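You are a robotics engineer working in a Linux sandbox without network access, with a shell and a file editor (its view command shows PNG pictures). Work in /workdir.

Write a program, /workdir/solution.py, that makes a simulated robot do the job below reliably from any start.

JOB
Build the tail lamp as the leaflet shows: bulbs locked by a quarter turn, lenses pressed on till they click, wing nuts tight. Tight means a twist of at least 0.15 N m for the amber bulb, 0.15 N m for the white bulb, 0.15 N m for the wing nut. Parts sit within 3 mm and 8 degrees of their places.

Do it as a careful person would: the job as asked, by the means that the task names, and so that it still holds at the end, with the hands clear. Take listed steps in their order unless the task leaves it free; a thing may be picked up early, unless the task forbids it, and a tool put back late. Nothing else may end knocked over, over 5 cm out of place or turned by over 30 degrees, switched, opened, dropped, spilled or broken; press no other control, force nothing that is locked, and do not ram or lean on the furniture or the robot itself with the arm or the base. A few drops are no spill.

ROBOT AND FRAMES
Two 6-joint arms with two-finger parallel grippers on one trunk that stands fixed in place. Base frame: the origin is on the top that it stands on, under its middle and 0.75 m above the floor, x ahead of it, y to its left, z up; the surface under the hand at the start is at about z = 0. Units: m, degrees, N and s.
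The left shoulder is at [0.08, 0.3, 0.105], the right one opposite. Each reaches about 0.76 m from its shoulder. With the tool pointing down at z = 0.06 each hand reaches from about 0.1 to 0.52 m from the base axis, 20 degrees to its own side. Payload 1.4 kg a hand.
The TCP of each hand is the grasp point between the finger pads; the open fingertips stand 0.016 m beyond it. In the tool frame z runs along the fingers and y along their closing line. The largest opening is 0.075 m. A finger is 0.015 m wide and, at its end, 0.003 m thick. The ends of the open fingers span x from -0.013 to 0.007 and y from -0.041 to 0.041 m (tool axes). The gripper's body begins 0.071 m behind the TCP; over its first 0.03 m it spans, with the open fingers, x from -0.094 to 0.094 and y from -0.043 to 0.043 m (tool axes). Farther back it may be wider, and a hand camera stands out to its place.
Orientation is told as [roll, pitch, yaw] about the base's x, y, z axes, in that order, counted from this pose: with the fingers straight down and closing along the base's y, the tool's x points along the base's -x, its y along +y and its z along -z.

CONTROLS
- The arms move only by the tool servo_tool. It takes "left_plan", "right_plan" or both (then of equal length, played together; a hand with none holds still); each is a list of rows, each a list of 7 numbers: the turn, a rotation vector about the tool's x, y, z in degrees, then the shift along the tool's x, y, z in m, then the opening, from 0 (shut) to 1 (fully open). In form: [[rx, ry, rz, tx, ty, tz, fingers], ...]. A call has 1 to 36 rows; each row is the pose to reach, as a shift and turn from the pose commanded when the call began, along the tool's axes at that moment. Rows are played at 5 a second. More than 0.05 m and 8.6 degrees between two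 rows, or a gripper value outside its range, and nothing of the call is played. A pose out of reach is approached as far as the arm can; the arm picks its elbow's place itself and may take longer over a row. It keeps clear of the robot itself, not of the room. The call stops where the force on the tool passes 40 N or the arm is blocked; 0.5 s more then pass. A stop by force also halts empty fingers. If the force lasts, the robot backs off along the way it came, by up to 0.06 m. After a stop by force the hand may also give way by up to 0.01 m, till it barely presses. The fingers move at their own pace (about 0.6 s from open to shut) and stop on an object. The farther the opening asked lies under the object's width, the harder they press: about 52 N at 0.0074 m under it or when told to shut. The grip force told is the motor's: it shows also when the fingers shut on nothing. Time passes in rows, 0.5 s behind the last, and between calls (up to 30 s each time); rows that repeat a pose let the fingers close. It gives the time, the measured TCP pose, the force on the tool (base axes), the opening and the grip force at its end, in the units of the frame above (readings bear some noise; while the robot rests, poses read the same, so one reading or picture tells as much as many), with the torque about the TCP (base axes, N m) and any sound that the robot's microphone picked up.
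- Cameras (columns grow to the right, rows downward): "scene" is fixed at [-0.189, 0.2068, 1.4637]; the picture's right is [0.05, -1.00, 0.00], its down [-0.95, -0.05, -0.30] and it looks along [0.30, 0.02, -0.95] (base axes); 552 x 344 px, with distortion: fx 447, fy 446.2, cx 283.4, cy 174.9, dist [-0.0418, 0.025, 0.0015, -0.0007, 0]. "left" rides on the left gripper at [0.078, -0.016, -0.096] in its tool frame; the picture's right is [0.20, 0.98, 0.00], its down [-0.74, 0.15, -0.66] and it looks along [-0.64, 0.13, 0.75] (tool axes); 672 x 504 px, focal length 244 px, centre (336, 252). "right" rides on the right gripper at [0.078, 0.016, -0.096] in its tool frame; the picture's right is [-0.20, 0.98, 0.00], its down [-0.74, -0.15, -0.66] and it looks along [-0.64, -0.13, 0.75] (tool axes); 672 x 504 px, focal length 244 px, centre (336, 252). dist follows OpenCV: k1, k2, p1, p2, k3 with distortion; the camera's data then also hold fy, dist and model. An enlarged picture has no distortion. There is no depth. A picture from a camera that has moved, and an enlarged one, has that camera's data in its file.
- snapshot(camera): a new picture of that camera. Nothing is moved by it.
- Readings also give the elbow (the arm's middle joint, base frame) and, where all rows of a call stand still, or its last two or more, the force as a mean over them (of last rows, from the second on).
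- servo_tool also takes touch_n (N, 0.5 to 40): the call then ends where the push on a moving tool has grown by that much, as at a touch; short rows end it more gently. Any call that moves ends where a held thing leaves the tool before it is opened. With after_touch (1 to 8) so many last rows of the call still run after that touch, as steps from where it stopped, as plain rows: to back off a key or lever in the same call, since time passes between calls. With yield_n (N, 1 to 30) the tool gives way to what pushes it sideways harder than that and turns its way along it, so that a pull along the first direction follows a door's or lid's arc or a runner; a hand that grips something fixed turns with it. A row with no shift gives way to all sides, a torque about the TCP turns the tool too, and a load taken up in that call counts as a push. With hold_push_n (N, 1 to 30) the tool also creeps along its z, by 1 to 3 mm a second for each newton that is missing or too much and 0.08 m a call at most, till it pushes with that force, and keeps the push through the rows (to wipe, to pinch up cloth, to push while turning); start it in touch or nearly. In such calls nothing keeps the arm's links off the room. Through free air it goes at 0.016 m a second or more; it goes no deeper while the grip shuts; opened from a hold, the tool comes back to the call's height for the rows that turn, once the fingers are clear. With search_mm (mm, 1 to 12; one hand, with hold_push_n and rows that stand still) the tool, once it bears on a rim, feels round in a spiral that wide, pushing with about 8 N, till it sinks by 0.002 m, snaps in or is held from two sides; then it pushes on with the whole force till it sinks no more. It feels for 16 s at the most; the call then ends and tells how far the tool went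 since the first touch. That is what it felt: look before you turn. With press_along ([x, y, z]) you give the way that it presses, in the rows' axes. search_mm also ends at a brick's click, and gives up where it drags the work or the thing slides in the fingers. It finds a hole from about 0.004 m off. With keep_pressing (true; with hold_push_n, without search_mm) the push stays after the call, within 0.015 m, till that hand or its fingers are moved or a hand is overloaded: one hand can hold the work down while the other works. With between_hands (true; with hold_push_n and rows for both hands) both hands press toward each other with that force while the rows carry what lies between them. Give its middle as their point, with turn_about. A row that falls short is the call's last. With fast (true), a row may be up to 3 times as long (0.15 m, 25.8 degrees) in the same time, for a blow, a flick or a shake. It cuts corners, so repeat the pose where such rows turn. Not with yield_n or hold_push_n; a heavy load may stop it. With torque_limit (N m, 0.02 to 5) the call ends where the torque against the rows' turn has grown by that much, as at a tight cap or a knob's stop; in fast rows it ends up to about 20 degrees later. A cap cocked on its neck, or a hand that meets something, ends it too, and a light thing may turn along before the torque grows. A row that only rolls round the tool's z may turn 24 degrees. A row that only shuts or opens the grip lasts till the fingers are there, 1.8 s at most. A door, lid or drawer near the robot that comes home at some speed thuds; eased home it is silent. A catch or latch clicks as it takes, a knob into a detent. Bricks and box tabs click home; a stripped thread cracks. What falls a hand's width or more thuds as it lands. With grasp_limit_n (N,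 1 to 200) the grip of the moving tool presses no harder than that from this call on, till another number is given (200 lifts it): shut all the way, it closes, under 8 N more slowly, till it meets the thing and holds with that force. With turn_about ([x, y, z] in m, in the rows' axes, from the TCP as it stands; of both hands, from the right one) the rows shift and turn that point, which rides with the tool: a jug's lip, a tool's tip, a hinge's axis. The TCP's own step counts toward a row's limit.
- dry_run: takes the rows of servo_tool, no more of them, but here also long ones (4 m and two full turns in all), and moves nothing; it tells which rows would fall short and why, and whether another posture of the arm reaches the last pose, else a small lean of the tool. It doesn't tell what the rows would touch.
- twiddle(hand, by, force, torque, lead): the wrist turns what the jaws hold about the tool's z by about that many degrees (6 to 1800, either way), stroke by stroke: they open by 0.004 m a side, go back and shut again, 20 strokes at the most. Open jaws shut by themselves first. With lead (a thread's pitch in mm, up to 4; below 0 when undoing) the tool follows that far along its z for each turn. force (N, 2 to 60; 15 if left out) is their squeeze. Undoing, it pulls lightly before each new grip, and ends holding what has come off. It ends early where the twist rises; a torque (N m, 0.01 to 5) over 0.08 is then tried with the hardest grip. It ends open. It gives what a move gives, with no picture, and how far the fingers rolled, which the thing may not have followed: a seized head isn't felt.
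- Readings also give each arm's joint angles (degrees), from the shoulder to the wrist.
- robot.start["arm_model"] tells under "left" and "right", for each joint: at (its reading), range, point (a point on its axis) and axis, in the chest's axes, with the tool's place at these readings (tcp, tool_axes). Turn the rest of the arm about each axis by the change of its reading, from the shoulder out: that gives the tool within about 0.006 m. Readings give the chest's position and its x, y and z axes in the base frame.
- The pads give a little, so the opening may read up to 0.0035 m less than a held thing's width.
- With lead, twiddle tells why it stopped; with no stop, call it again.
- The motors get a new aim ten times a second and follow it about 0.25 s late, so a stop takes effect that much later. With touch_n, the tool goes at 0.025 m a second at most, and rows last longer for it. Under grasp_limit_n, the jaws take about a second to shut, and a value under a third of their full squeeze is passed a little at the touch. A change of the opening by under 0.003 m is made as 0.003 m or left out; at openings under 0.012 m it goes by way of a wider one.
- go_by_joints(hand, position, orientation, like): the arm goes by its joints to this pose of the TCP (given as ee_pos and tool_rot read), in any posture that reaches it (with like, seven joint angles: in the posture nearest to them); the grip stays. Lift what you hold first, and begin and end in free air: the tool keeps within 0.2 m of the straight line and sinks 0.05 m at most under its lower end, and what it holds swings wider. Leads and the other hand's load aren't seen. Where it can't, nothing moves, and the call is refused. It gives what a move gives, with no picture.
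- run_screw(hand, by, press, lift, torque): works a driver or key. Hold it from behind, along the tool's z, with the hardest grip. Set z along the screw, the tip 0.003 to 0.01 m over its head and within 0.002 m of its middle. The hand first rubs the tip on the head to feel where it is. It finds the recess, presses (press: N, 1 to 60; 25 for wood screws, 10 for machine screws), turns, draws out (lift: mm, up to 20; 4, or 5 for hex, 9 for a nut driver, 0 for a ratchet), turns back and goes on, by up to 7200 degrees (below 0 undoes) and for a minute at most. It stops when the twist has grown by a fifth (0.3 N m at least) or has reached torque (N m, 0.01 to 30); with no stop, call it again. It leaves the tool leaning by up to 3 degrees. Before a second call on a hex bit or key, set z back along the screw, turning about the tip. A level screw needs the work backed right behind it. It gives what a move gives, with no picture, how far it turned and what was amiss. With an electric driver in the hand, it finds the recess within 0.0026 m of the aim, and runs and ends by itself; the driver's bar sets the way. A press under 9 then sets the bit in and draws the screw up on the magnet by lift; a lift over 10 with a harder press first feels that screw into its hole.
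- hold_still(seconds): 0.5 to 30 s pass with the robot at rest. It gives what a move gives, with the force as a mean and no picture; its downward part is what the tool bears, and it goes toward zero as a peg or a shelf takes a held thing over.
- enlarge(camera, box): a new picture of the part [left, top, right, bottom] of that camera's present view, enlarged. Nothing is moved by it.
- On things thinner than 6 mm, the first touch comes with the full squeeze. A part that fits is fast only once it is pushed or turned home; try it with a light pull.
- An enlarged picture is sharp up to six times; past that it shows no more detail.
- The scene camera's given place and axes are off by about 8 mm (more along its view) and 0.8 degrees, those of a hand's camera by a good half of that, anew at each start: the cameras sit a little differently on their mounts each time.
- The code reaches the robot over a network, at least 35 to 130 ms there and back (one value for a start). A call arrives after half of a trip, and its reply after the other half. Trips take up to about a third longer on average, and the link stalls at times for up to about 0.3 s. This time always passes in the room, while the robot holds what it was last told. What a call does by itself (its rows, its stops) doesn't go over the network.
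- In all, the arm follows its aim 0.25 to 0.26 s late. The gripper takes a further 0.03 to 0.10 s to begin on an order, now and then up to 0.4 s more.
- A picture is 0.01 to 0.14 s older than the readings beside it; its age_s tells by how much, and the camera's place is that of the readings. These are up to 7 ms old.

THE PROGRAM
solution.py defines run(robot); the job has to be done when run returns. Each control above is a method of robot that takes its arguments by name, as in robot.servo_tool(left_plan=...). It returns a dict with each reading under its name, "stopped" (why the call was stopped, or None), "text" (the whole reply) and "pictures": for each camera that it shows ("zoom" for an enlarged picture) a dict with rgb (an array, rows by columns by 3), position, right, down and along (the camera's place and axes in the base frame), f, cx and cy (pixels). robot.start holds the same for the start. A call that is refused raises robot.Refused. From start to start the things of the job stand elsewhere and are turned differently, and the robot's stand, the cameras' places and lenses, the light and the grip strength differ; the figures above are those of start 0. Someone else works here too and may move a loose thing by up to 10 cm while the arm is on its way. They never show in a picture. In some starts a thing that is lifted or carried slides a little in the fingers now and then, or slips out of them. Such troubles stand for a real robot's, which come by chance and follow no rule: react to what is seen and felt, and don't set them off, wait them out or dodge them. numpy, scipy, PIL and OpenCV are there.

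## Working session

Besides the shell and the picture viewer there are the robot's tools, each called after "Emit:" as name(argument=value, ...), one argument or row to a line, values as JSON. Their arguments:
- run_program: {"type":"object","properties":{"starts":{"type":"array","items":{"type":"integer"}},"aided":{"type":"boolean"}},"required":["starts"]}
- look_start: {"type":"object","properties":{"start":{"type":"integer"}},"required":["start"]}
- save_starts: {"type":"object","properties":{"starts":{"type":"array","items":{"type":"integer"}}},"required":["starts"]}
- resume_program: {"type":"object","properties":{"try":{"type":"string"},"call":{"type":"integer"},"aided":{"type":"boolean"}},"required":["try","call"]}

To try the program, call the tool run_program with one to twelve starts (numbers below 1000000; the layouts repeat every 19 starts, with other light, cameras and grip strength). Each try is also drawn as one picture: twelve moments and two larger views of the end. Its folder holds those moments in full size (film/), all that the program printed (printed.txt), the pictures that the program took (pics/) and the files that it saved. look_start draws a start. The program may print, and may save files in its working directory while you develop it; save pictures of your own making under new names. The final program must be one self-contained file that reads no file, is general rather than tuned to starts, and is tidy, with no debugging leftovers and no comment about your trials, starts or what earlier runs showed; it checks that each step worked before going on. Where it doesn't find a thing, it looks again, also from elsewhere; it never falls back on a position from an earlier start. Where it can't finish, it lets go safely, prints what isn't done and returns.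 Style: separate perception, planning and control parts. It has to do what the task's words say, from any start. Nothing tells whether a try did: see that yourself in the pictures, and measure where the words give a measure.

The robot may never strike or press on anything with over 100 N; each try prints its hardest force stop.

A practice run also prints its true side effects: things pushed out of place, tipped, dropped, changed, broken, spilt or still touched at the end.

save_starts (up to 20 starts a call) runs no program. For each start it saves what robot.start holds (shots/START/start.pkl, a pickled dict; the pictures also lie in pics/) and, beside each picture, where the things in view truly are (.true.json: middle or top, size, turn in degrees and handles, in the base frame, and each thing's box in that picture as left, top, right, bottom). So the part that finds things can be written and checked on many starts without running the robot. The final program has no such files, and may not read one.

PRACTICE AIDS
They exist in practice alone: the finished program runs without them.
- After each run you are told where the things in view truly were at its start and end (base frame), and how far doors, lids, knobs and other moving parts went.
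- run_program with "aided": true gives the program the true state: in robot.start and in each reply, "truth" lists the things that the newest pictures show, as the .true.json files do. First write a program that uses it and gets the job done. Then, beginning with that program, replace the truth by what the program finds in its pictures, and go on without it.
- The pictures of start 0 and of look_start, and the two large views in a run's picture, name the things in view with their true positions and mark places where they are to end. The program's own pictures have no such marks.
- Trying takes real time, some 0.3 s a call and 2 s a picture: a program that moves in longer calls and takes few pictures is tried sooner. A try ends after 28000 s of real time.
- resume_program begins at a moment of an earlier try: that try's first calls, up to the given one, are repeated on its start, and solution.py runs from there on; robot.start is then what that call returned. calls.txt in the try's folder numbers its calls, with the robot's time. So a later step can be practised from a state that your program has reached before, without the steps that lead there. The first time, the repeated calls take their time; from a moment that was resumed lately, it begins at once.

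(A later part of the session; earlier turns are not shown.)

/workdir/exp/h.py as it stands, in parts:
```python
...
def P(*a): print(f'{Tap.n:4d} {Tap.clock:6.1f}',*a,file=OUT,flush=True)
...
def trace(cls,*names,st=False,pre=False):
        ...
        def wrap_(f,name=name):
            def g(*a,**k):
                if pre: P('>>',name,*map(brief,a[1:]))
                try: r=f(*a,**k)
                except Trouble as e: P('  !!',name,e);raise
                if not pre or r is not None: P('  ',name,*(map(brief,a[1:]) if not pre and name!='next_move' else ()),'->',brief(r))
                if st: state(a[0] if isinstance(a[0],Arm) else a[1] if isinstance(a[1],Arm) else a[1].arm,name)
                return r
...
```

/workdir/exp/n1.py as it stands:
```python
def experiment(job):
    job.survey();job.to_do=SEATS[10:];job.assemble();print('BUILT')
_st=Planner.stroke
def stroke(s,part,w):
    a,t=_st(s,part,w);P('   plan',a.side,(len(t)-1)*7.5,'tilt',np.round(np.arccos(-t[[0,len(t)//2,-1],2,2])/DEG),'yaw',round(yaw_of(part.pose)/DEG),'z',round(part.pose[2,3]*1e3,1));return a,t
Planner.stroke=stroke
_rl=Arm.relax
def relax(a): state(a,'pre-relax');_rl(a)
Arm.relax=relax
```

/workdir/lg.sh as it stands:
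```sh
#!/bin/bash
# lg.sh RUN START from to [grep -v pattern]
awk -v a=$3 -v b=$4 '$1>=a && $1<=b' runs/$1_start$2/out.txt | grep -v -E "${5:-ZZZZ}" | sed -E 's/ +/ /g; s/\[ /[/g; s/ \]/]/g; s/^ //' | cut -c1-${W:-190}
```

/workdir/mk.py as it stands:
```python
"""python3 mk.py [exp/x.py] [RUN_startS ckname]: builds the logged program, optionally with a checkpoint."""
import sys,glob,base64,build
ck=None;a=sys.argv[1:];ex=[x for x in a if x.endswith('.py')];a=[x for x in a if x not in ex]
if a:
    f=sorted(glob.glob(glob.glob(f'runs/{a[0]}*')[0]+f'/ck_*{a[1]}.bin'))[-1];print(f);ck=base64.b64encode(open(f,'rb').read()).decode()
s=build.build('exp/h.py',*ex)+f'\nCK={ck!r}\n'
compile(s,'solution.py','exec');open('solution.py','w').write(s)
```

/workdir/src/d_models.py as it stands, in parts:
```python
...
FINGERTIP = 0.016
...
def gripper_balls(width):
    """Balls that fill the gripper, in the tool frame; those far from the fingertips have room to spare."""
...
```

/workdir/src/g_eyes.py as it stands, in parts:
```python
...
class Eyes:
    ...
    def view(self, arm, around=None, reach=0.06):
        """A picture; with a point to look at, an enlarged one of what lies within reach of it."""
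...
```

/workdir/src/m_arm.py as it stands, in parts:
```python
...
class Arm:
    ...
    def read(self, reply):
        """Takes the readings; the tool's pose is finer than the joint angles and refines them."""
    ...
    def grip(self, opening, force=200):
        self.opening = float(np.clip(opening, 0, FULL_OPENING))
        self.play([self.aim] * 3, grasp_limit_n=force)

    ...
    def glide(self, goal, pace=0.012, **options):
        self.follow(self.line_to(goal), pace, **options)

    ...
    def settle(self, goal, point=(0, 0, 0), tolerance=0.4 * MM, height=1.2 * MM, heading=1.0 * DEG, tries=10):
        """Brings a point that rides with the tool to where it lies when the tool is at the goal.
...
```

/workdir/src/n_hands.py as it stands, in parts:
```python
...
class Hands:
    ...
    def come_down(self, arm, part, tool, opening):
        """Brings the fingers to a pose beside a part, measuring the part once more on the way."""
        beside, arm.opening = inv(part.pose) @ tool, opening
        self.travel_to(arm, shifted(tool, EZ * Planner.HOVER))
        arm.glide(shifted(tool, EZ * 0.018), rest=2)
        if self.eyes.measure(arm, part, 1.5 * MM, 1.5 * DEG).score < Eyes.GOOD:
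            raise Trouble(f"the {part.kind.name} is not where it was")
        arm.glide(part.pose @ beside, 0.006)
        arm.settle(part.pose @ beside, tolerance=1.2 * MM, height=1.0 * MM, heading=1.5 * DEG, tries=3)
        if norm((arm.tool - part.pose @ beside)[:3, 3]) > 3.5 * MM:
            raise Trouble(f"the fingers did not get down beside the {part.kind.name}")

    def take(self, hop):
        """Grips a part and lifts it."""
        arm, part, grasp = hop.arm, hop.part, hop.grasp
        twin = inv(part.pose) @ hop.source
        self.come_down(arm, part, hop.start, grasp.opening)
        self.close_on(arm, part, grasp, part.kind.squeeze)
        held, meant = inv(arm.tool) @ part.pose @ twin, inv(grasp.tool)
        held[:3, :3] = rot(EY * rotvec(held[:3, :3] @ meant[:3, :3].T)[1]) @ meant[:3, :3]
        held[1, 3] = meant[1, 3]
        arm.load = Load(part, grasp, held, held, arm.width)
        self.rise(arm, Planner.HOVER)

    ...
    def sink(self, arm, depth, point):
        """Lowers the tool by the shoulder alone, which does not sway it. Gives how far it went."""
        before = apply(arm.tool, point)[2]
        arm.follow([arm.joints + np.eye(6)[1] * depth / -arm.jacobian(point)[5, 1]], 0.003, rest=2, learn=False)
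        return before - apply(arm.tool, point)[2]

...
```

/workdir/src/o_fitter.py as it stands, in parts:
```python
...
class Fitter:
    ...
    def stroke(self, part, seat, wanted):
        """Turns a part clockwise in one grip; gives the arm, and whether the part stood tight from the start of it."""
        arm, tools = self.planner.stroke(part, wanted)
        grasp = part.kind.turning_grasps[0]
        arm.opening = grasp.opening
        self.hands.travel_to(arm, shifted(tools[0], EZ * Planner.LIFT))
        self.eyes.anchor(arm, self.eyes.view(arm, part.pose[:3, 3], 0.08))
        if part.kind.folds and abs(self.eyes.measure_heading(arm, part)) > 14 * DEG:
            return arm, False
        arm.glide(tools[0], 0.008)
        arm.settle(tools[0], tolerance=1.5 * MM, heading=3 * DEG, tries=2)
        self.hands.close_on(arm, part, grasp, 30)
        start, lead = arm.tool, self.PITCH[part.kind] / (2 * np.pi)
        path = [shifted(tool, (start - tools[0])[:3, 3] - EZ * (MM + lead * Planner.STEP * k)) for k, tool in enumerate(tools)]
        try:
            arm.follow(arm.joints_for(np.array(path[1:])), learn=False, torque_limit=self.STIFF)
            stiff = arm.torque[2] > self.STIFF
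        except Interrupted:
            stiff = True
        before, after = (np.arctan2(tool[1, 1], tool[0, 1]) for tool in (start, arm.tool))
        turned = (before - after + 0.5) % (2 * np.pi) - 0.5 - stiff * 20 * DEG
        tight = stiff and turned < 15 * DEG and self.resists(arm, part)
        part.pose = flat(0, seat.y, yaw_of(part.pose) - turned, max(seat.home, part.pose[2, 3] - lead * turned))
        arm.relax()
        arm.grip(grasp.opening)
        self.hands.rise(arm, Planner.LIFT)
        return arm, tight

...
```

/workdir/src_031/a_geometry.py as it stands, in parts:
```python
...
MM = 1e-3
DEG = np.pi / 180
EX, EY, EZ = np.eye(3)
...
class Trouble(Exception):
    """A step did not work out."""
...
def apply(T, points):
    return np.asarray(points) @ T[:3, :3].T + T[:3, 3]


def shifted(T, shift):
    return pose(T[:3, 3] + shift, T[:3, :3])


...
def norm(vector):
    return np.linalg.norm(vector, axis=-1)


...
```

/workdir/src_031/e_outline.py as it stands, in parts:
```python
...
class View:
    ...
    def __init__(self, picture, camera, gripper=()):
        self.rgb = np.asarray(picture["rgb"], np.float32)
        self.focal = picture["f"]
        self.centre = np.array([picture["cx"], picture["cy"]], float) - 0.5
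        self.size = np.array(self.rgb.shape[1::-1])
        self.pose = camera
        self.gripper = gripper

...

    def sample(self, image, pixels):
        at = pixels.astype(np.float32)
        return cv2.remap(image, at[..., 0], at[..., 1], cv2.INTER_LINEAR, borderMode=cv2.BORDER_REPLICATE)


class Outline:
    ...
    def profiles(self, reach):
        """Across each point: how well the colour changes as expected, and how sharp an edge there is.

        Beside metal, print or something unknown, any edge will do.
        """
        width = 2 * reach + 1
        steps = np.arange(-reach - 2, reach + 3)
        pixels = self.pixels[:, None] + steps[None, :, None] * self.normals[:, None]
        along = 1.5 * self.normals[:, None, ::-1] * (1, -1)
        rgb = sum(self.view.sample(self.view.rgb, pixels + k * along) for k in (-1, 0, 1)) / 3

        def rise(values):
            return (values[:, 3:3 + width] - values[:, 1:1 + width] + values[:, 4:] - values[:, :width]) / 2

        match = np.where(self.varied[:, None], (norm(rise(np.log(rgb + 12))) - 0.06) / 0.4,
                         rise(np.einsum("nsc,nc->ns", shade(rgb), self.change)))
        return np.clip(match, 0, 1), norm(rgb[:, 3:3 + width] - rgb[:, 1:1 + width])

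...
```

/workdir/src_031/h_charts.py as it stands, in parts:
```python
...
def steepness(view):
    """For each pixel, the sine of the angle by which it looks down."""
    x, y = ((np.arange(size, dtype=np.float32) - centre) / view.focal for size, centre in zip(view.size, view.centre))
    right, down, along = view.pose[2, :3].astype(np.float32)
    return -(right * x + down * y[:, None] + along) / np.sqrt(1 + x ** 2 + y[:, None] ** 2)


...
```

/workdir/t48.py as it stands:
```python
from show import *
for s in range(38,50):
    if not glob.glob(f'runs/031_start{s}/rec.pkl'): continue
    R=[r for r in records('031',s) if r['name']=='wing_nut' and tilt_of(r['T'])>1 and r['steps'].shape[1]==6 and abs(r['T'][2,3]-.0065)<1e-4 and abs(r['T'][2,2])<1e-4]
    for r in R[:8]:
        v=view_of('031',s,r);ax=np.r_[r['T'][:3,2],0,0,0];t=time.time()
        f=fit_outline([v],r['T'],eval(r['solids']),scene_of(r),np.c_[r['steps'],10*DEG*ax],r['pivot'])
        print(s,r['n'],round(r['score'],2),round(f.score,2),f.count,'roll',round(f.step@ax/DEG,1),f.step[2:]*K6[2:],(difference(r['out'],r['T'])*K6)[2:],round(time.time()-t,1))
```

Emit:
resume_program(
  try="034_start46",
  call=81,
)

```text
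start 46: the program ran to its end; ended at 1290 s after 671 calls; force stops 0; side effects: none; picture: runs/035_start46/film.png
truly, at the start (base frame, m): lens seal middle [0.455, 0.095, 0.014], turned -90.0 degrees; reflector middle [0.436, 0.363, 0.007], turned 153.0 degrees; reflector middle [0.214, 0.102, 0.007], turned -19.0 degrees; reflector middle [0.216, -0.015, 0.007], turned 85.0 degrees; wire guard middle [0.43, -0.166, 0.032], turned -86.0 degrees; amber bulb middle [0.125, 0.237, 0.011], turned 166.0 degrees; white bulb middle [0.288, 0.33, 0.011], turned 77.0 degrees; white bulb middle [0.37, 0.239, 0.011], turned 92.0 degrees; amber lens middle [0.213, -0.44, 0.026], turned 136.0 degrees; red lens middle [0.407, -0.361, 0.026], turned -158.0 degrees; white lens middle [0.319, -0.26, 0.026], turned -32.0 degrees; wing nut middle [0.157, -0.087, 0.007], turned -161.0 degrees; wing nut middle [0.238, -0.072, 0.007], turned 19.0 degrees; slider block middle [0.42, -0.545, 0.009], turned -90.0 degrees; slider block middle [0.36, -0.545, 0.009], turned -90.0 degrees; cross pin middle [0.281, -0.545, 0.015], turned -90.0 degrees
truly, at the end (base frame, m): lens seal middle [0.455, 0.095, 0.014], turned -90.0 degrees; reflector middle [0.436, 0.363, 0.007], turned 153.0 degrees; reflector middle [0.214, 0.102, 0.007], turned -19.0 degrees; reflector middle [0.216, -0.015, 0.007], turned 85.0 degrees; wire guard middle [0.33, -0.019, 0.064], turned -90.0 degrees; amber bulb middle [0.125, 0.237, 0.011], turned 166.0 degrees; white bulb middle [0.288, 0.33, 0.011], turned 77.0 degrees; white bulb middle [0.37, 0.239, 0.011], turned 92.0 degrees; amber lens middle [0.213, -0.44, 0.026], turned 136.0 degrees; red lens middle [0.407, -0.361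, 0.026], turned -158.0 degrees; white lens middle [0.319, -0.26, 0.026], turned -32.0 degrees; wing nut middle [0.33, -0.146, 0.044], turned 82.0 degrees; cross pin middle [0.281, -0.545, 0.015], turned -90.0 degrees; slider block middle [0.36, -0.545, 0.009], turned -90.0 degrees; slider block middle [0.42, -0.545, 0.009], turned -90.0 degrees; rubber boot middle [0.28, -0.65, 0.025], turned -90.0 degrees
BUILT
```

```bash
cd /workdir && cat src/h_charts.py | sed -n 1,110p
```

```text
# ======================================================================================
# Perception: finding things by their colours in wide pictures
# ======================================================================================

# Each tint's shade against the table's: the mean and the spread of the three measures, and how unusual it is.
TINTS = {
    "table": ((0, 0, -0.03), (0.07, 0.04, 0.12), 0.0), "dark": ((0.41, 0.12, -0.3), (0.12, 0.06, 0.1), 0.5),
    "grey": ((0.32, 0.1, -0.04), (0.09, 0.05, 0.07), 0.5), "white": ((0.29, 0.12, 0.1), (0.08, 0.06, 0.04), 0.5),
    "wood": ((0.69, -0.15, -0.08), (0.1, 0.08, 0.1), 0.5), "amber": ((1.3, -0.7, -0.1), (0.3, 0.3, 0.12), 1.5),
    "yellow": ((0.52, -0.75, 0.05), (0.12, 0.2, 0.08), 1.5), "red": ((2.4, 0, -0.38), (0.55, 0.1, 0.12), 1.5),
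    "other": ((0, 0, 0), (9, 9, 9), 7.0),
}
# How much each tint speaks for a material.
SUPPORT = {
    "table": {"table": 1}, "dark": {"dark": 1}, "brass": {"dark": 1, "wood": 1, "yellow": 1}, "wood": {"wood": 1},
    "yellow": {"yellow": 1}, "amber": {"amber": 1, "yellow": 0.5, "wood": 0.2}, "red": {"red": 1},
    "white": {"white": 1, "grey": 0.5}, "rubber": {"grey": 1, "white": 0.7},
    "steel": {"grey": 1, "white": 1, "dark": 0.6}, "frosted": {"grey": 1, "white": 1},
    "paper": {"white": 1, "grey": 1, "wood": 0.6, "dark": 0.6, "amber": 0.6, "yellow": 0.6, "red": 0.6},
}
SUPPORT = np.array([[SUPPORT.get(material, {}).get(tint, 0) for tint in TINTS] for material in COLOURS], np.float32)


def table_shade(views):
    """The shade of the table in one camera's pictures: the commonest greenish one below it."""
    shades = np.vstack([shade(view.rgb[::8, ::8])[steepness(view)[::8, ::8] > 0.6] for view in views])
    green = shades[(shades[:, 0] < -0.02) & (shades[:, 1] < -0.08) & (shades[:, 2] > 1.65)]
    return np.median(green if len(green) > 100 else shades, 0)


def steepness(view):
    """For each pixel, the sine of the angle by which it looks down."""
    x, y = ((np.arange(size, dtype=np.float32) - centre) / view.focal for size, centre in zip(view.size, view.centre))
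    right, down, along = view.pose[2, :3].astype(np.float32)
    return -(right * x + down * y[:, None] + along) / np.sqrt(1 + x ** 2 + y[:, None] ** 2)


class Sight:
    """A wide picture as tints, with the weight of each pixel and the height below which known things hide it."""

    def __init__(self, view, table, robot):
        self.view = view
        offset = shade(cv2.GaussianBlur(view.rgb, (3, 3), 0.6)) - table
        misfit = [(((offset - np.float32(mean)) / np.float32(spread)) ** 2).sum(-1) / 2 + unusual
                  for mean, spread, unusual in TINTS.values()]
        self.tints = np.argmin(misfit, 0).astype(np.uint8)
        self.weight = np.clip(steepness(view) - 0.35, 0, None) * ~view.cover(robot + view.near_things(), 6)
        self.unexplained = self.hidden = None

    def merit(self, T, solids, scene):
        """How much of a body's outline the picture shows well."""
        columns, rows = np.round(Outline(self.view, T, solids, scene, 4).pixels).astype(int).T
        return self.weight[rows, columns].sum()

    def explain(self, scene):
        """Lets what known things account for pass as bare table."""
        self.unexplained, self.hidden = self.tints.copy(), np.full(self.tints.shape, -1, np.float32)
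        solids = [(apply(T, solid.points)[:, 2].max(), T, solid) for T, some in scene for solid in some if solid.radius]
        accounted = np.zeros(self.tints.shape, np.uint8)
        for top, T, solid in sorted(solids, key=lambda entry: entry[0]):
            self.view.paint(self.hidden, T, solid, top, 3)
            self.view.paint(accounted, T, solid, solid.material, 3)
        self.unexplained[SUPPORT[accounted, self.tints] > 0.4] = 0

    def lay_on(self, origin, cell, shape):
        """Tints and weights on a level grid."""
        view = self.view
        lens = np.array([(view.focal, 0, view.centre[0]), (0, view.focal, view.centre[1]), (0, 0, 1)])
        mapping = lens @ view.pose[:3, :3].T @ np.c_[EY * cell, EX * cell, origin - view.pose[:3, 3]]
        tints, weight, hidden = (cv2.warpPerspective(image, mapping, shape[::-1],
                                                     flags=cv2.INTER_NEAREST | cv2.WARP_INVERSE_MAP)
                                 for image in (self.unexplained, self.weight, self.hidden))
        return tints, weight * (hidden < origin[2] + 0.002)


def pattern(T, solids, cell, count=200):
    """Points on the lower part of a body as seen from above, and round it: x, y, z, material and weight."""
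    points = np.vstack([apply(T, solid.points) for solid in solids])
    margin = 4 * cell
    xs, ys = (np.arange(low - margin, high + margin, cell / 2) for low, high in zip(points.min(0), points.max(0)[:2]))
    grid = np.stack(np.meshgrid(xs, ys, indexing="ij"), -1)
    eye = EZ * 20
    rays = (np.c_[grid.reshape(-1, 2), np.zeros(grid[..., 0].size)] - eye) @ T[:3, :3]
    solids = [solid for solid in solids if solid.radius]
    depths = np.array([solid.depth_along(apply(inv(T), eye), rays) for solid in solids]).reshape(-1, *grid.shape[:2])
    materials = np.array([solid.material for solid in solids])[depths.argmin(0)]
    heights = eye[2] * (1 - depths.min(0))
    inside = np.isfinite(heights)
    away, nearest = distance_transform_edt(~inside, cell / 2, return_indices=True)
    table = np.dstack([grid, heights[tuple(nearest)], materials[tuple(nearest)]])
    low = table[..., 2] < 0.07
    rows, random = [], np.random.default_rng(0)
    for where, sign in ((inside, 1), ((away > 1.2 * cell) & (away < margin), -1)):
        chosen = random.permutation(table[where & low])[:count]
        rows.append(np.c_[chosen, np.full(len(chosen), sign / len(chosen))])
    return np.vstack(rows)


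class Chart:
    """What some sights show of a stretch of the table: at each height, the share of each tint in each cell."""

    def __init__(self, sights, scene, corners, cell, margin=0.0):
        self.sights, self.cell, self.layers = sights, cell, {}
        self.low = np.min(corners, 0) - margin
        self.shape = tuple(np.ceil((np.max(corners, 0) + margin - self.low) / cell).astype(int) + 1)
        self.within = np.zeros(self.shape, np.uint8)
        cv2.fillConvexPoly(self.within, np.round((corners - self.low)[:, ::-1] / cell).astype(np.int32), 1)
        for sight in sights:
```

```bash
cd /workdir; grep -E '!!|<<|HOP|SHOVE|plan |stroke|measure_heading|inspect|close_on . |END' runs/035_start46/out.txt | grep -v 'ST ' | sed -E 's/ +/ /g; s/wing nut//g' | awk '!/>> perform/' | cut -c1-130 | paste -sd'\n' | awk '/plan /{p=$4" "$5" "$7$8$9" y"$(NF-2)" z"$NF; next} /measure_heading/{h=$NF; next} /stroke/{printf "%s %s h%.0f %s\n",$1,p,h*57.3,$NF; next} {print}'
```

```text
 160 246.0 next_move -> HOP guard[ 101 -146 32] right g1 final=True cost 0.7 to [ 0. 0. 0. 0. 0. 34.] q [21. 27. 84. 59. -3. 15.]
 160 246.0 >> examine HOP guard[ 101 -146 32] right g1 final=True cost 0.7 to [ 0. 0. 0. 0. 0. 34.] q [21. 27. 84. 59. -3. 15.]
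 163 250.6 next_move -> HOP guard[ 102 -147 32] right g1 final=True cost 0.7 to [ 0. 0. 0. 0. 0. 34.] q [21. 27. 84. 59. -3. 15.]
 197 288.8 inspect right guard[ 0 0 64] 0.0015 -> [ 0.1 -0.2 -0. 0.1 1.4 32.5]
 197 288.8 next_move -> HOP [-93 -52 7] right g9 final=False cost 8.7 to [ 21. 6. 30. -127. -125. 2.] q [ 39. 1. 132. 35. 35. -68.
 197 288.8 >> examine HOP [-93 -52 7] right g9 final=False cost 8.7 to [ 21. 6. 30. -127. -125. 2.] q [ 39. 1. 132. 35. 35. -68.]
 201 298.6 next_move -> HOP [-93 -52 7] right g11 final=False cost 8.8 to [ 21. 6. 30. -127. -125. 2.] q [ 43. 1. 130. 37. 28. -64
 215 325.6 next_move -> HOP [-128 -127 9] right g1 final=True cost 0.9 to [ 0. 0. 90. 0. 126. 43.] q [ 48. -13. 141. 39. -4. 17.]
 215 325.6 >> examine HOP [-128 -127 9] right g1 final=True cost 0.9 to [ 0. 0. 90. 0. 126. 43.] q [ 48. -13. 141. 39. -4. 17.]
 218 332.2 next_move -> HOP [-128 -123 9] right g1 final=True cost 0.9 to [ 0. 0. 90. 0. 126. 43.] q [ 49. -13. 140. 38. -2. 12.]
283 left 180.0 [13.10.21.] y90 z41.0 h4 False)
297 right 97.5 [15.15.34.] y-85 z40.5 h-1 False)
310 left 142.5 [19.25.22.] y176 z40.2 h-2 False)
322 left 180.0 [10.20.19.] y33 z39.8 h-8 False)
334 left 172.5 [11.20.19.] y-154 z39.3 h-5 False)
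346 left 172.5 [14.24.22.] y29 z38.9 h-5 False)
359 left 172.5 [14.24.23.] y-148 z38.4 h-8 False)
371 left 172.5 [14.24.23.] y32 z37.9 h-5 False)
383 left 180.0 [13.24.22.] y-145 z37.4 h-7 False)
395 left 172.5 [14.24.23.] y29 z36.9 h-5 False)
407 left 172.5 [10.24.23.] y-148 z36.5 h-8 False)
419 left 172.5 [10.24.23.] y34 z36.0 h-7 False)
 428 717.5 << servo_tool stopped in row 6 (left hand): the torque grew by the amount asked; the commanded pose is now the measured
431 left 180.0 [10.24.22.] y-145 z35.5 h-7 False)
436 left 180.0 [9.21. y67 z35.1 h16 False)
 443 740.3 << servo_tool stopped in row 6 (left hand): the torque grew by the amount asked; the commanded pose is now the measured
450 left 180.0 [3.16. y82 z35.1 h-4 True)
 452 751.2 inspect left [ 0 126 44] 0.0015 -> [ -0.9 -0.5 70.6 1. 126.7 34.7]
 452 751.2 next_move -> HOP [-173 -66 6] right g14 final=False cost 15.7 to [ -81. 47. -47. -215. -107. 6.] q [ 73. 6. 124. 50. 1.
 452 751.2 >> examine HOP [-173 -66 6] right g14 final=False cost 15.7 to [ -81. 47. -47. -215. -107. 6.] q [ 73. 6. 124. 50. 1. -
 458 764.7 next_move -> HOP [-172 -66 6] right g14 final=False cost 15.7 to [ -81. 47. -47. -215. -107. 6.] q [ 73. 6. 124. 50. 1.
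 473 790.4 next_move -> HOP [-203 -105 7] right g10 final=False cost 8.4 to [ -20. 12. -59. -127. -84. 2.] q [ 54. 25. 114. 70. 12
 473 790.4 >> examine HOP [-203 -105 7] right g10 final=False cost 8.4 to [ -20. 12. -59. -127. -84. 2.] q [ 54. 25. 114. 70. 12. 
 476 794.5 next_move -> HOP [-206 -104 7] right g10 final=False cost 8.4 to [ -20. 12. -59. -127. -84. 2.] q [ 55. 25. 114. 70. 12
 485 810.9 !! close_on the fingers did not close well on the 
 485 810.9 !! perform the fingers did not close well on the 
 488 814.2 next_move -> HOP [-206 -104 7] left g10 final=False cost 8.4 to [ 0. -34. 177. -127. -84. 2.] q [-64. 35. 95. 48. -31. 
 488 814.2 >> examine HOP [-206 -104 7] left g10 final=False cost 8.4 to [ 0. -34. 177. -127. -84. 2.] q [-64. 35. 95. 48. -31. -9
 494 828.4 next_move -> HOP [-215 -111 7] left g10 final=False cost 8.8 to [ 0. -34. 177. -127. -84. 2.] q [-67. 56. 59. 79. -28. 
 510 857.9 next_move -> HOP [-127 -82 9] right g0 final=True cost 1.6 to [ 0. 0. -60. 0. -126. 43.] q [ 47. 6. 124. 51. 1. 47.]
 510 857.9 >> examine HOP [-127 -82 9] right g0 final=True cost 1.6 to [ 0. 0. -60. 0. -126. 43.] q [ 47. 6. 124. 51. 1. 47.]
 519 878.5 !! examine the  was not seen clearly
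 520 880.3 next_move -> HOP [-121 -78 9] right g2 final=True cost 3.1 to [ 0. 0. -60. 0. -126. 43.] q [ 74. -2. 136. 45. -14. -96.
 520 880.3 >> examine HOP [-121 -78 9] right g2 final=True cost 3.1 to [ 0. 0. -60. 0. -126. 43.] q [ 74. -2. 136. 45. -14. -96.]
 524 889.3 next_move -> HOP [-121 -77 9] right g2 final=True cost 3.1 to [ 0. 0. -60. 0. -126. 43.] q [ 74. -3. 137. 44. -14. -98.
573 right 180.0 [24.22.9.] y-60 z41.0 h-13 False)
586 right 180.0 [25.21.8.] y108 z40.5 h-4 False)
599 right 180.0 [25.20.8.] y-75 z40.0 h-5 False)
612 right 180.0 [25.20.7.] y101 z39.5 h-7 False)
625 right 180.0 [25.19.7.] y-85 z39.0 h-7 False)
638 right 180.0 [25.12.1.] y88 z38.5 h-6 False)
650 right 172.5 [25.14.3.] y-97 z38.0 h-6 False)
662 right 172.5 [25.17.7.] y84 z37.5 h-7 False)
675 right 180.0 [25.9.5.] y-95 z37.1 h-7 False)
688 right 172.5 [25.11.1.] y79 z36.6 h-4 False)
701 right 172.5 [25.14.3.] y-97 z36.1 h-7 False)
714 right 172.5 [25.14.3.] y83 z35.6 h-6 False)
718 right 180.0 [25.10.5.] y-95 z35.1 h17 False)
 726 1256.0 << servo_tool stopped in row 8 (right hand): the torque grew by the amount asked; the commanded pose is now the measur
729 right 180.0 [25.20.7.] y-78 z35.1 h-0 False)
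 738 1271.9 << servo_tool stopped in row 6 (right hand): the torque grew by the amount asked; the commanded pose is now the measur
743 right 172.5 [25.14.3.] y-98 z35.1 h4 True)
 745 1279.0 inspect right [ 0 -126 44] 0.0015 -> [ 1.7 0.4 -97.9 0.8 -125.3 35. ]
 752 1290.3 END rss 462 real 993 cpu 72 {'snapshot': [52.0, 34.0, 0.0], 'servo_tool': [513.0, 829.0, 1179.0], 'enlarge': [102.0, 5
```

```bash
cd /workdir && W=170 ./lg.sh 035 46 463 521 'HOP|fit (housing|refl|.*lens|guard|seal|.*bulb)|pre-relax|review|settle' | head -60; python3 show.py 035 46 3 0.55 476 479 494 497 504 513 >/dev/null
```

```text
464 774.6 come_down right wing nut[-172 -66 6] [-146.4 104.8 -0. -173.3 -62.7 17.] 0.046 -> None
464 774.6 ST come_down r tcp [-173.2 -62.2 16.9] w 45.6 slack [0.4 0.2 0.3 -0.2 -0.2 0.2] F [-0.4 0.1 1.2] T [-0.02 0.07 0.02]
465 776.6 close_on right wing nut[-172 -66 6] . 25 -> None
465 776.6 ST close_on r tcp [-172.9 -62.3 16.8] w 31.0 slack [0.4 0.3 0.2 -0.2 -0.2 0.2] F [-1.5 0.3 2.6] T [-0.06 -0.02 0.01]
468 782.1 fit wing_nut 131 0.46 [0.16 -0.28 -0.06 0.45 -0.17 0.06]
468 782.1 fit wing_nut 132 0.61 [3.64 -6.17 -0.31 0.32 -0.29 0.92]
470 786.3 sink right 0.005 . -> 0.0009772
470 786.3 ST sink r tcp [-199.6 -102.1 16.6] w 31.0 slack [0.9 1.7 0.7 -0.6 0.4 -0.3] F [-0.2 -1.9 8.5] T [0.18 -0.08 -0.07] load [-81. 48.1 -47.5 -210.9 -108.8 7.9]
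473 790.4 put_down right [-80.9 46.7 -46.7 -214.7 -106.9 6.5] -> None
473 790.4 ST put_down r tcp [-197.3 -101.3 51.8] w 46.0 slack [0.6 -1.7 -1.1 0.8 -0.2 0.1] F [-1.7 1.4 -2.8] T [0.02 -0.03 -0.03]
475 794.5 fit wing_nut 30 0.83 [0. 0. 8.23 -3.4 1.64 0.]
476 794.5 fit wing_nut 154 0.6 [-14.64 -11.51 -7.03 0.08 -0.1 -0.85]
479 801.4 fit wing_nut 150 0.87 [-10.43 -6.15 -2.37 -0.2 -0.16 -0.03]
483 807.4 come_down right wing nut[-206 -104 7] [40.5 -145.2 10.9 -197.7 -98.9 17.1] 0.046 -> None
483 807.4 ST come_down r tcp [-195.2 -100.3 16.9] w 45.8 slack [2.4 0.3 0.9 -0.9 -0.6 1.4] F [5. -0.4 5.4] T [0.29 -0.02 -0.05]
485 810.9 !! close_on the fingers did not close well on the wing nut
485 810.9 !! perform the fingers did not close well on the wing nut
485 810.9 >> recover wing nut y-0.126
488 814.2 back_off right -> None
488 814.2 ST back_off r tcp [-194.2 -105.9 45.2] w 46.4 slack [0.4 -1.8 -1. 1.1 -0. 0.] F [-1.3 1.5 -3.7] T [0.04 -0.07 -0.03]
493 828.4 fit wing_nut 32 0.44 [0. 0. -36.76 -7.05 0.35 0.]
494 828.4 fit wing_nut 161 0.63 [-7.22 -4.06 -30.64 -9.26 -6.93 -2.73]
497 835.0 fit wing_nut 151 0.77 [-0.1 0.22 -1.78 -2.48 0.66 0.69]
501 840.4 come_down left wing nut[-218 -110 7] [-2.4 -150. -0.6 -205.8 -111.2 17.1] 0.046 -> None
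501 840.4 ST come_down l tcp [-209. -110.1 19.6] w 45.4 slack [-0.3 0.3 0.3 -0.3 0.2 0.2] F [0.6 1.5 0.7] T [-0.08 -0.03 0.09]
502 842.4 close_on left wing nut[-218 -110 7] . 25 -> None
502 842.4 ST close_on l tcp [-209.3 -110.2 19.7] w 30.8 slack [-0.3 0.3 0.3 -0.3 0.3 0.2] F [0.9 0.2 1.2] T [-0.02 0.03 -0.04]
505 848.7 fit wing_nut 121 0.36 [0.27 -0.05 0.02 -0.03 0.07 -0.31]
505 848.7 fit wing_nut 122 0.53 [-3.14 -0.24 -0.07 -0.23 -1.01 -0.1]
507 853.5 sink left 0.005 . -> 0.0003374
507 853.5 ST sink l tcp [-127.5 -76.1 24.7] w 30.8 slack [-0.5 2.2 0.9 -1.3 0.8 0.7] F [0.4 1.7 6.7] T [0.1 0.1 0.03] load [0.4 -35.1 176.3 -127.9 -82. 3.1]
510 857.9 put_down left [0. -34.3 176.7 -126.7 -83.7 2.5] -> None
510 857.9 ST put_down l tcp [-127.6 -75.3 57.6] w 45.8 slack [-0. -1.6 -1.3 1.2 0. -0.1] F [-0.2 0.6 -3.8] T [-0.09 -0.03 -0.02]
514 870.7 fit wing_nut 26 0.62 [0. 0. 2.14 2.44 3.62 0.]
515 870.7 fit wing_nut 120 0.43 [-0.05 0. -9.69 0.58 1.97 0.27]
515 870.7 >> search wing nut .
519 878.5 fit wing_nut 23 0.83 [0. 0. 4.06 1.24 0.64 0.]
519 878.5 fit wing_nut 18 0.67 [0. 0. -6.87 0.94 -0.85 0.]
519 878.5 fit wing_nut 35 0.03 [0. 0. -0.02 0.14 0. 0.]
519 878.5 fit wing_nut 16 0.25 [0. 0. 5.94 -1.11 1.93 0.]
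519 878.5 fit wing_nut 14 0.79 [0. 0. 17.91 4.44 7.21 0.]
519 878.5 fit wing_nut 0 0.0 [0. 0. 0.45 -2.23 8.72 0.]
519 878.5 fit wing_nut 14 0.79 [0. 0. 17.91 4.44 7.21 0.]
519 878.5 fit wing_nut 0 0.0 [0. 0. 0.45 -2.23 8.72 0.]
519 878.5 look_for wing nut (. .) . -> wing nut[-121 -78 9]
519 878.5 search -> True
519 878.5 !! examine the wing nut was not seen clearly
519 878.5 >> recover wing nut y-0.126
520 880.3 back_off right -> None
520 880.3 ST back_off r tcp [-69.9 -32.7 150.4] w 46.4 slack [-0. -0. 0.1 0. 0. -0.1] F [-2. -0.6 -0.1] T [0.01 0. -0.04]
```

View /workdir/tmp/a.png

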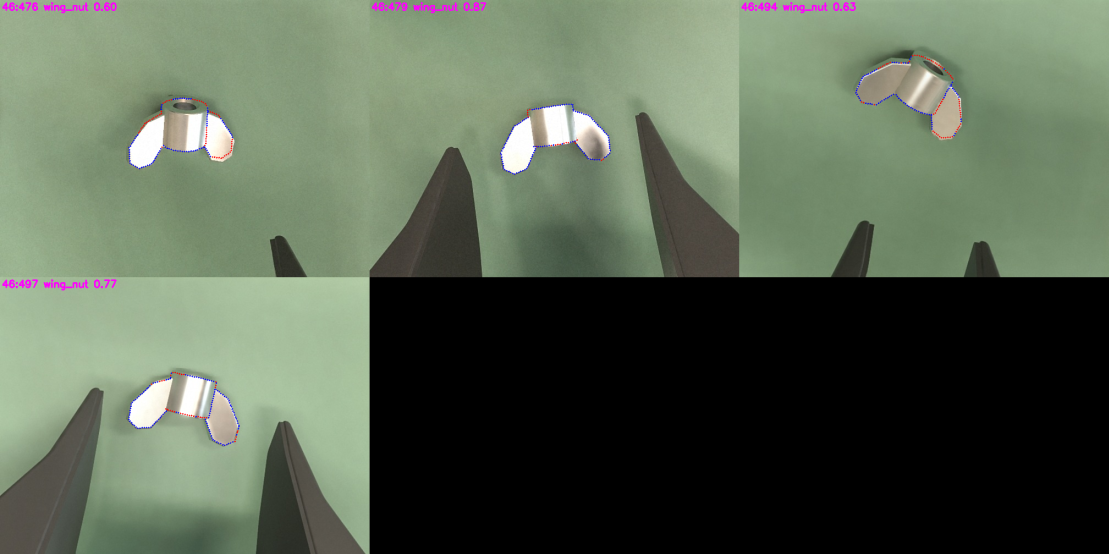

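```bash
cd /workdir && head -3 runs/035_start46/calls.txt; sed -n '480,488p' runs/035_start46/calls.txt | cut -c1-200; ls runs/035_start46 | grep -v '^r0' | head -20
```

```text
1 0.1 s snapshot
2 0.1 s snapshot
3 0.9 s go_by_joints
480 803.5 s servo_tool
481 804.7 s servo_tool
482 805.8 s servo_tool
483 807.4 s servo_tool
484 809.4 s servo_tool
485 810.9 s servo_tool
486 811.9 s servo_tool
487 813.0 s servo_tool
488 814.2 s servo_tool
calls.txt
ck_0160_seat10.bin
ck_0197_seat11.bin
ck_0452_seat12.bin
film
film.png
out.txt
pics
printed.txt
rec.pkl
solution.py
```

```bash
cd /workdir && python3 - <<'EOF'
def sub(f,a,b,n=1):
    s=open(f).read();assert s.count(a)>=1,(f,a);open(f,'w').write(s.replace(a,b,n))
f='src/n_hands.py'
s=open(f).read();a=s.index('        arm.glide(part.pose @ beside, 0.006)');b=s.index('    def take(')
s=s[:a]+'''        goal, balls = part.pose @ beside, gripper_balls(opening)
        spare = max(0, 3.5 * MM - (apply(goal, balls[:, :3])[:, 2] - balls[:, 3]).min())
        goal = shifted(goal, EZ * spare)
        arm.glide(goal, 0.006)
        arm.settle(goal, tolerance=1.0 * MM, height=1.0 * MM, heading=1.5 * DEG, tries=4)
        if norm((arm.tool - goal)[:3, 3]) > 3.5 * MM:
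            raise Trouble(f"the fingers did not get down beside the {part.kind.name}")
        depth = spare + (arm.tool - goal)[2, 3]
        if spare > MM and depth > 0.5 * MM:
            self.sink(arm, depth + 0.5 * MM, EZ * FINGERTIP)

'''+s[b:]
s=s.replace('''measuring the part once more on the way."""''','''measuring the part once more on the way.

        Fingertips that drag cannot be centred, so they go the last of the way to the table afterwards.
        """''')
open(f,'w').write(s)
f='src/o_fitter.py'
sub(f,"stiff * 20 * DEG","stiff * 30 * DEG")
sub(f,"turned < 15 * DEG","turned < 20 * DEG")
f='src/e_outline.py'
sub(f,'np.asarray(picture["rgb"], np.float32)','np.asarray(picture["rgb"], np.uint8)')
sub(f,'''    def sample(self, image, pixels):
        at = pixels.astype(np.float32)
        return cv2.remap(image, at[..., 0], at[..., 1], cv2.INTER_LINEAR, borderMode=cv2.BORDER_REPLICATE)''','''    def sample(self, pixels):
        at = np.float32(pixels)
        return np.float32(cv2.remap(self.rgb, at[..., 0], at[..., 1], cv2.INTER_LINEAR, borderMode=cv2.BORDER_REPLICATE))''')
sub(f,"self.view.sample(self.view.rgb, pixels + k * along)","self.view.sample(pixels + k * along)")
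f='src/h_charts.py'
sub(f,"cv2.GaussianBlur(view.rgb, (3, 3), 0.6)","cv2.GaussianBlur(np.float32(view.rgb), (3, 3), 0.6)")
sub(f,"np.clip(steepness(view) - 0.35, 0, None) * ~","np.float32(steepness(view) - 0.35).clip(0) * ~")
f='exp/h.py'
sub(f,"except Trouble as e: P('  !!',name,e);raise","except Trouble as e: P('  !!',name,e,*(['w',a[1].width] if name=='close_on' else []));raise")
sub('src/n_hands.py','''            arm.grip(grasp.opening)
            raise Trouble(f"the fingers did not close well on the {part.kind.name}")''','''            width = arm.width
            arm.grip(grasp.opening)
            raise Trouble(f"the fingers closed to {width / MM:.0f} mm on the {part.kind.name}")''')
sub(f,",*(['w',a[1].width] if name=='close_on' else [])","")
EOF
grep -n "\.sample(" src/*.py lib.py | head -3; python3 t48.py | sed -n '18,20p'; python3 mk.py exp/n1.py
cat > sm.py <<'EOF'
"""python3 sm.py RUN [starts]: one-line-per-seat summary of troubles"""
import sys,glob,re
for d in sorted(glob.glob(f'runs/{sys.argv[1]}_start*'),key=lambda d:int(d.split('start')[1])):
    s=int(d.split('start')[1])
    if sys.argv[2:] and str(s) not in sys.argv[2:]: continue
    try: L=open(d+'/out.txt').read().split('\n')
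    except OSError: print(s,'no log');continue
    out=[];last=None;seat='survey';pecks=0;shown=None
    def add(t):
        global shown
        out.append((f'[{seat}] ' if shown!=seat else '')+t);shown=seat
    for l in L:
        w=l.split()
        if len(w)<3 or not w[0].isdigit(): continue
        n=w[0];t=' '.join(w[2:])
        if 'CHECKPOINT' in l: seat=w[3][4:]+'@'+n
        elif '!!' in l:
            m=' '.join(w[4:])
            if (n,m)!=last: add(f'{n}:{w[3]}:{m[:60]}')
            last=(n,m)
        elif '<<' in l and 'torque grew' not in l and 'heard: snap' not in l and 'snap' not in l: add(f'{n}<<{t[3:110]}')
        elif 'goes_in' in l and '-> False' in l: add(f'{n}peck')
        elif t.startswith('>> search'): add(f'{n}{t[3:22]}')
        elif t.startswith('>> perform SHOVE'): add(f'{n}shove')
        elif t.startswith('press_lens'): add(f'{n}{t[:10]}{t[-7:]}')
        elif t.startswith('inspect') and t.endswith('None'): add(f'{n}unseen')
        elif w[2]=='STOPPED': add(t[:90])
        elif w[2]=='END': out.append(f'END {n} {w[1]}s rss{w[4]} real{w[6]}')
    print(f'{s}(L{s%19})',' '.join(out)[:1500])
EOF
python3 sm.py 035
```

```text
src/e_outline.py:163:        rgb = sum(self.view.sample(pixels + k * along) for k in (-1, 0, 1)) / 3
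44 1225 0.41 0.9 144 roll -18.8 [ 6.24  0.11 -0.63 -0.27] [-1.54  1.   -1.32 -1.35] 0.0
44 1232 0.42 0.88 144 roll -18.5 [ 7.13  0.17  0.18 -0.41] [ 0.05  0.76 -0.16 -1.21] 0.0
44 1239 0.39 0.88 143 roll -18.4 [ 6.96  0.26  0.33 -0.52] [ 0.29  0.75 -0.14 -0.99] 0.0
46(L8) [12@452] 485:close_on:the fingers did not close well on the wing nut 515search wing nut . 519:examine:the wing nut was not seen clearly END 752 1290.3s rss462 real993
```

```bash
cd /workdir && python3 mk.py
```

```text
(no output)
```

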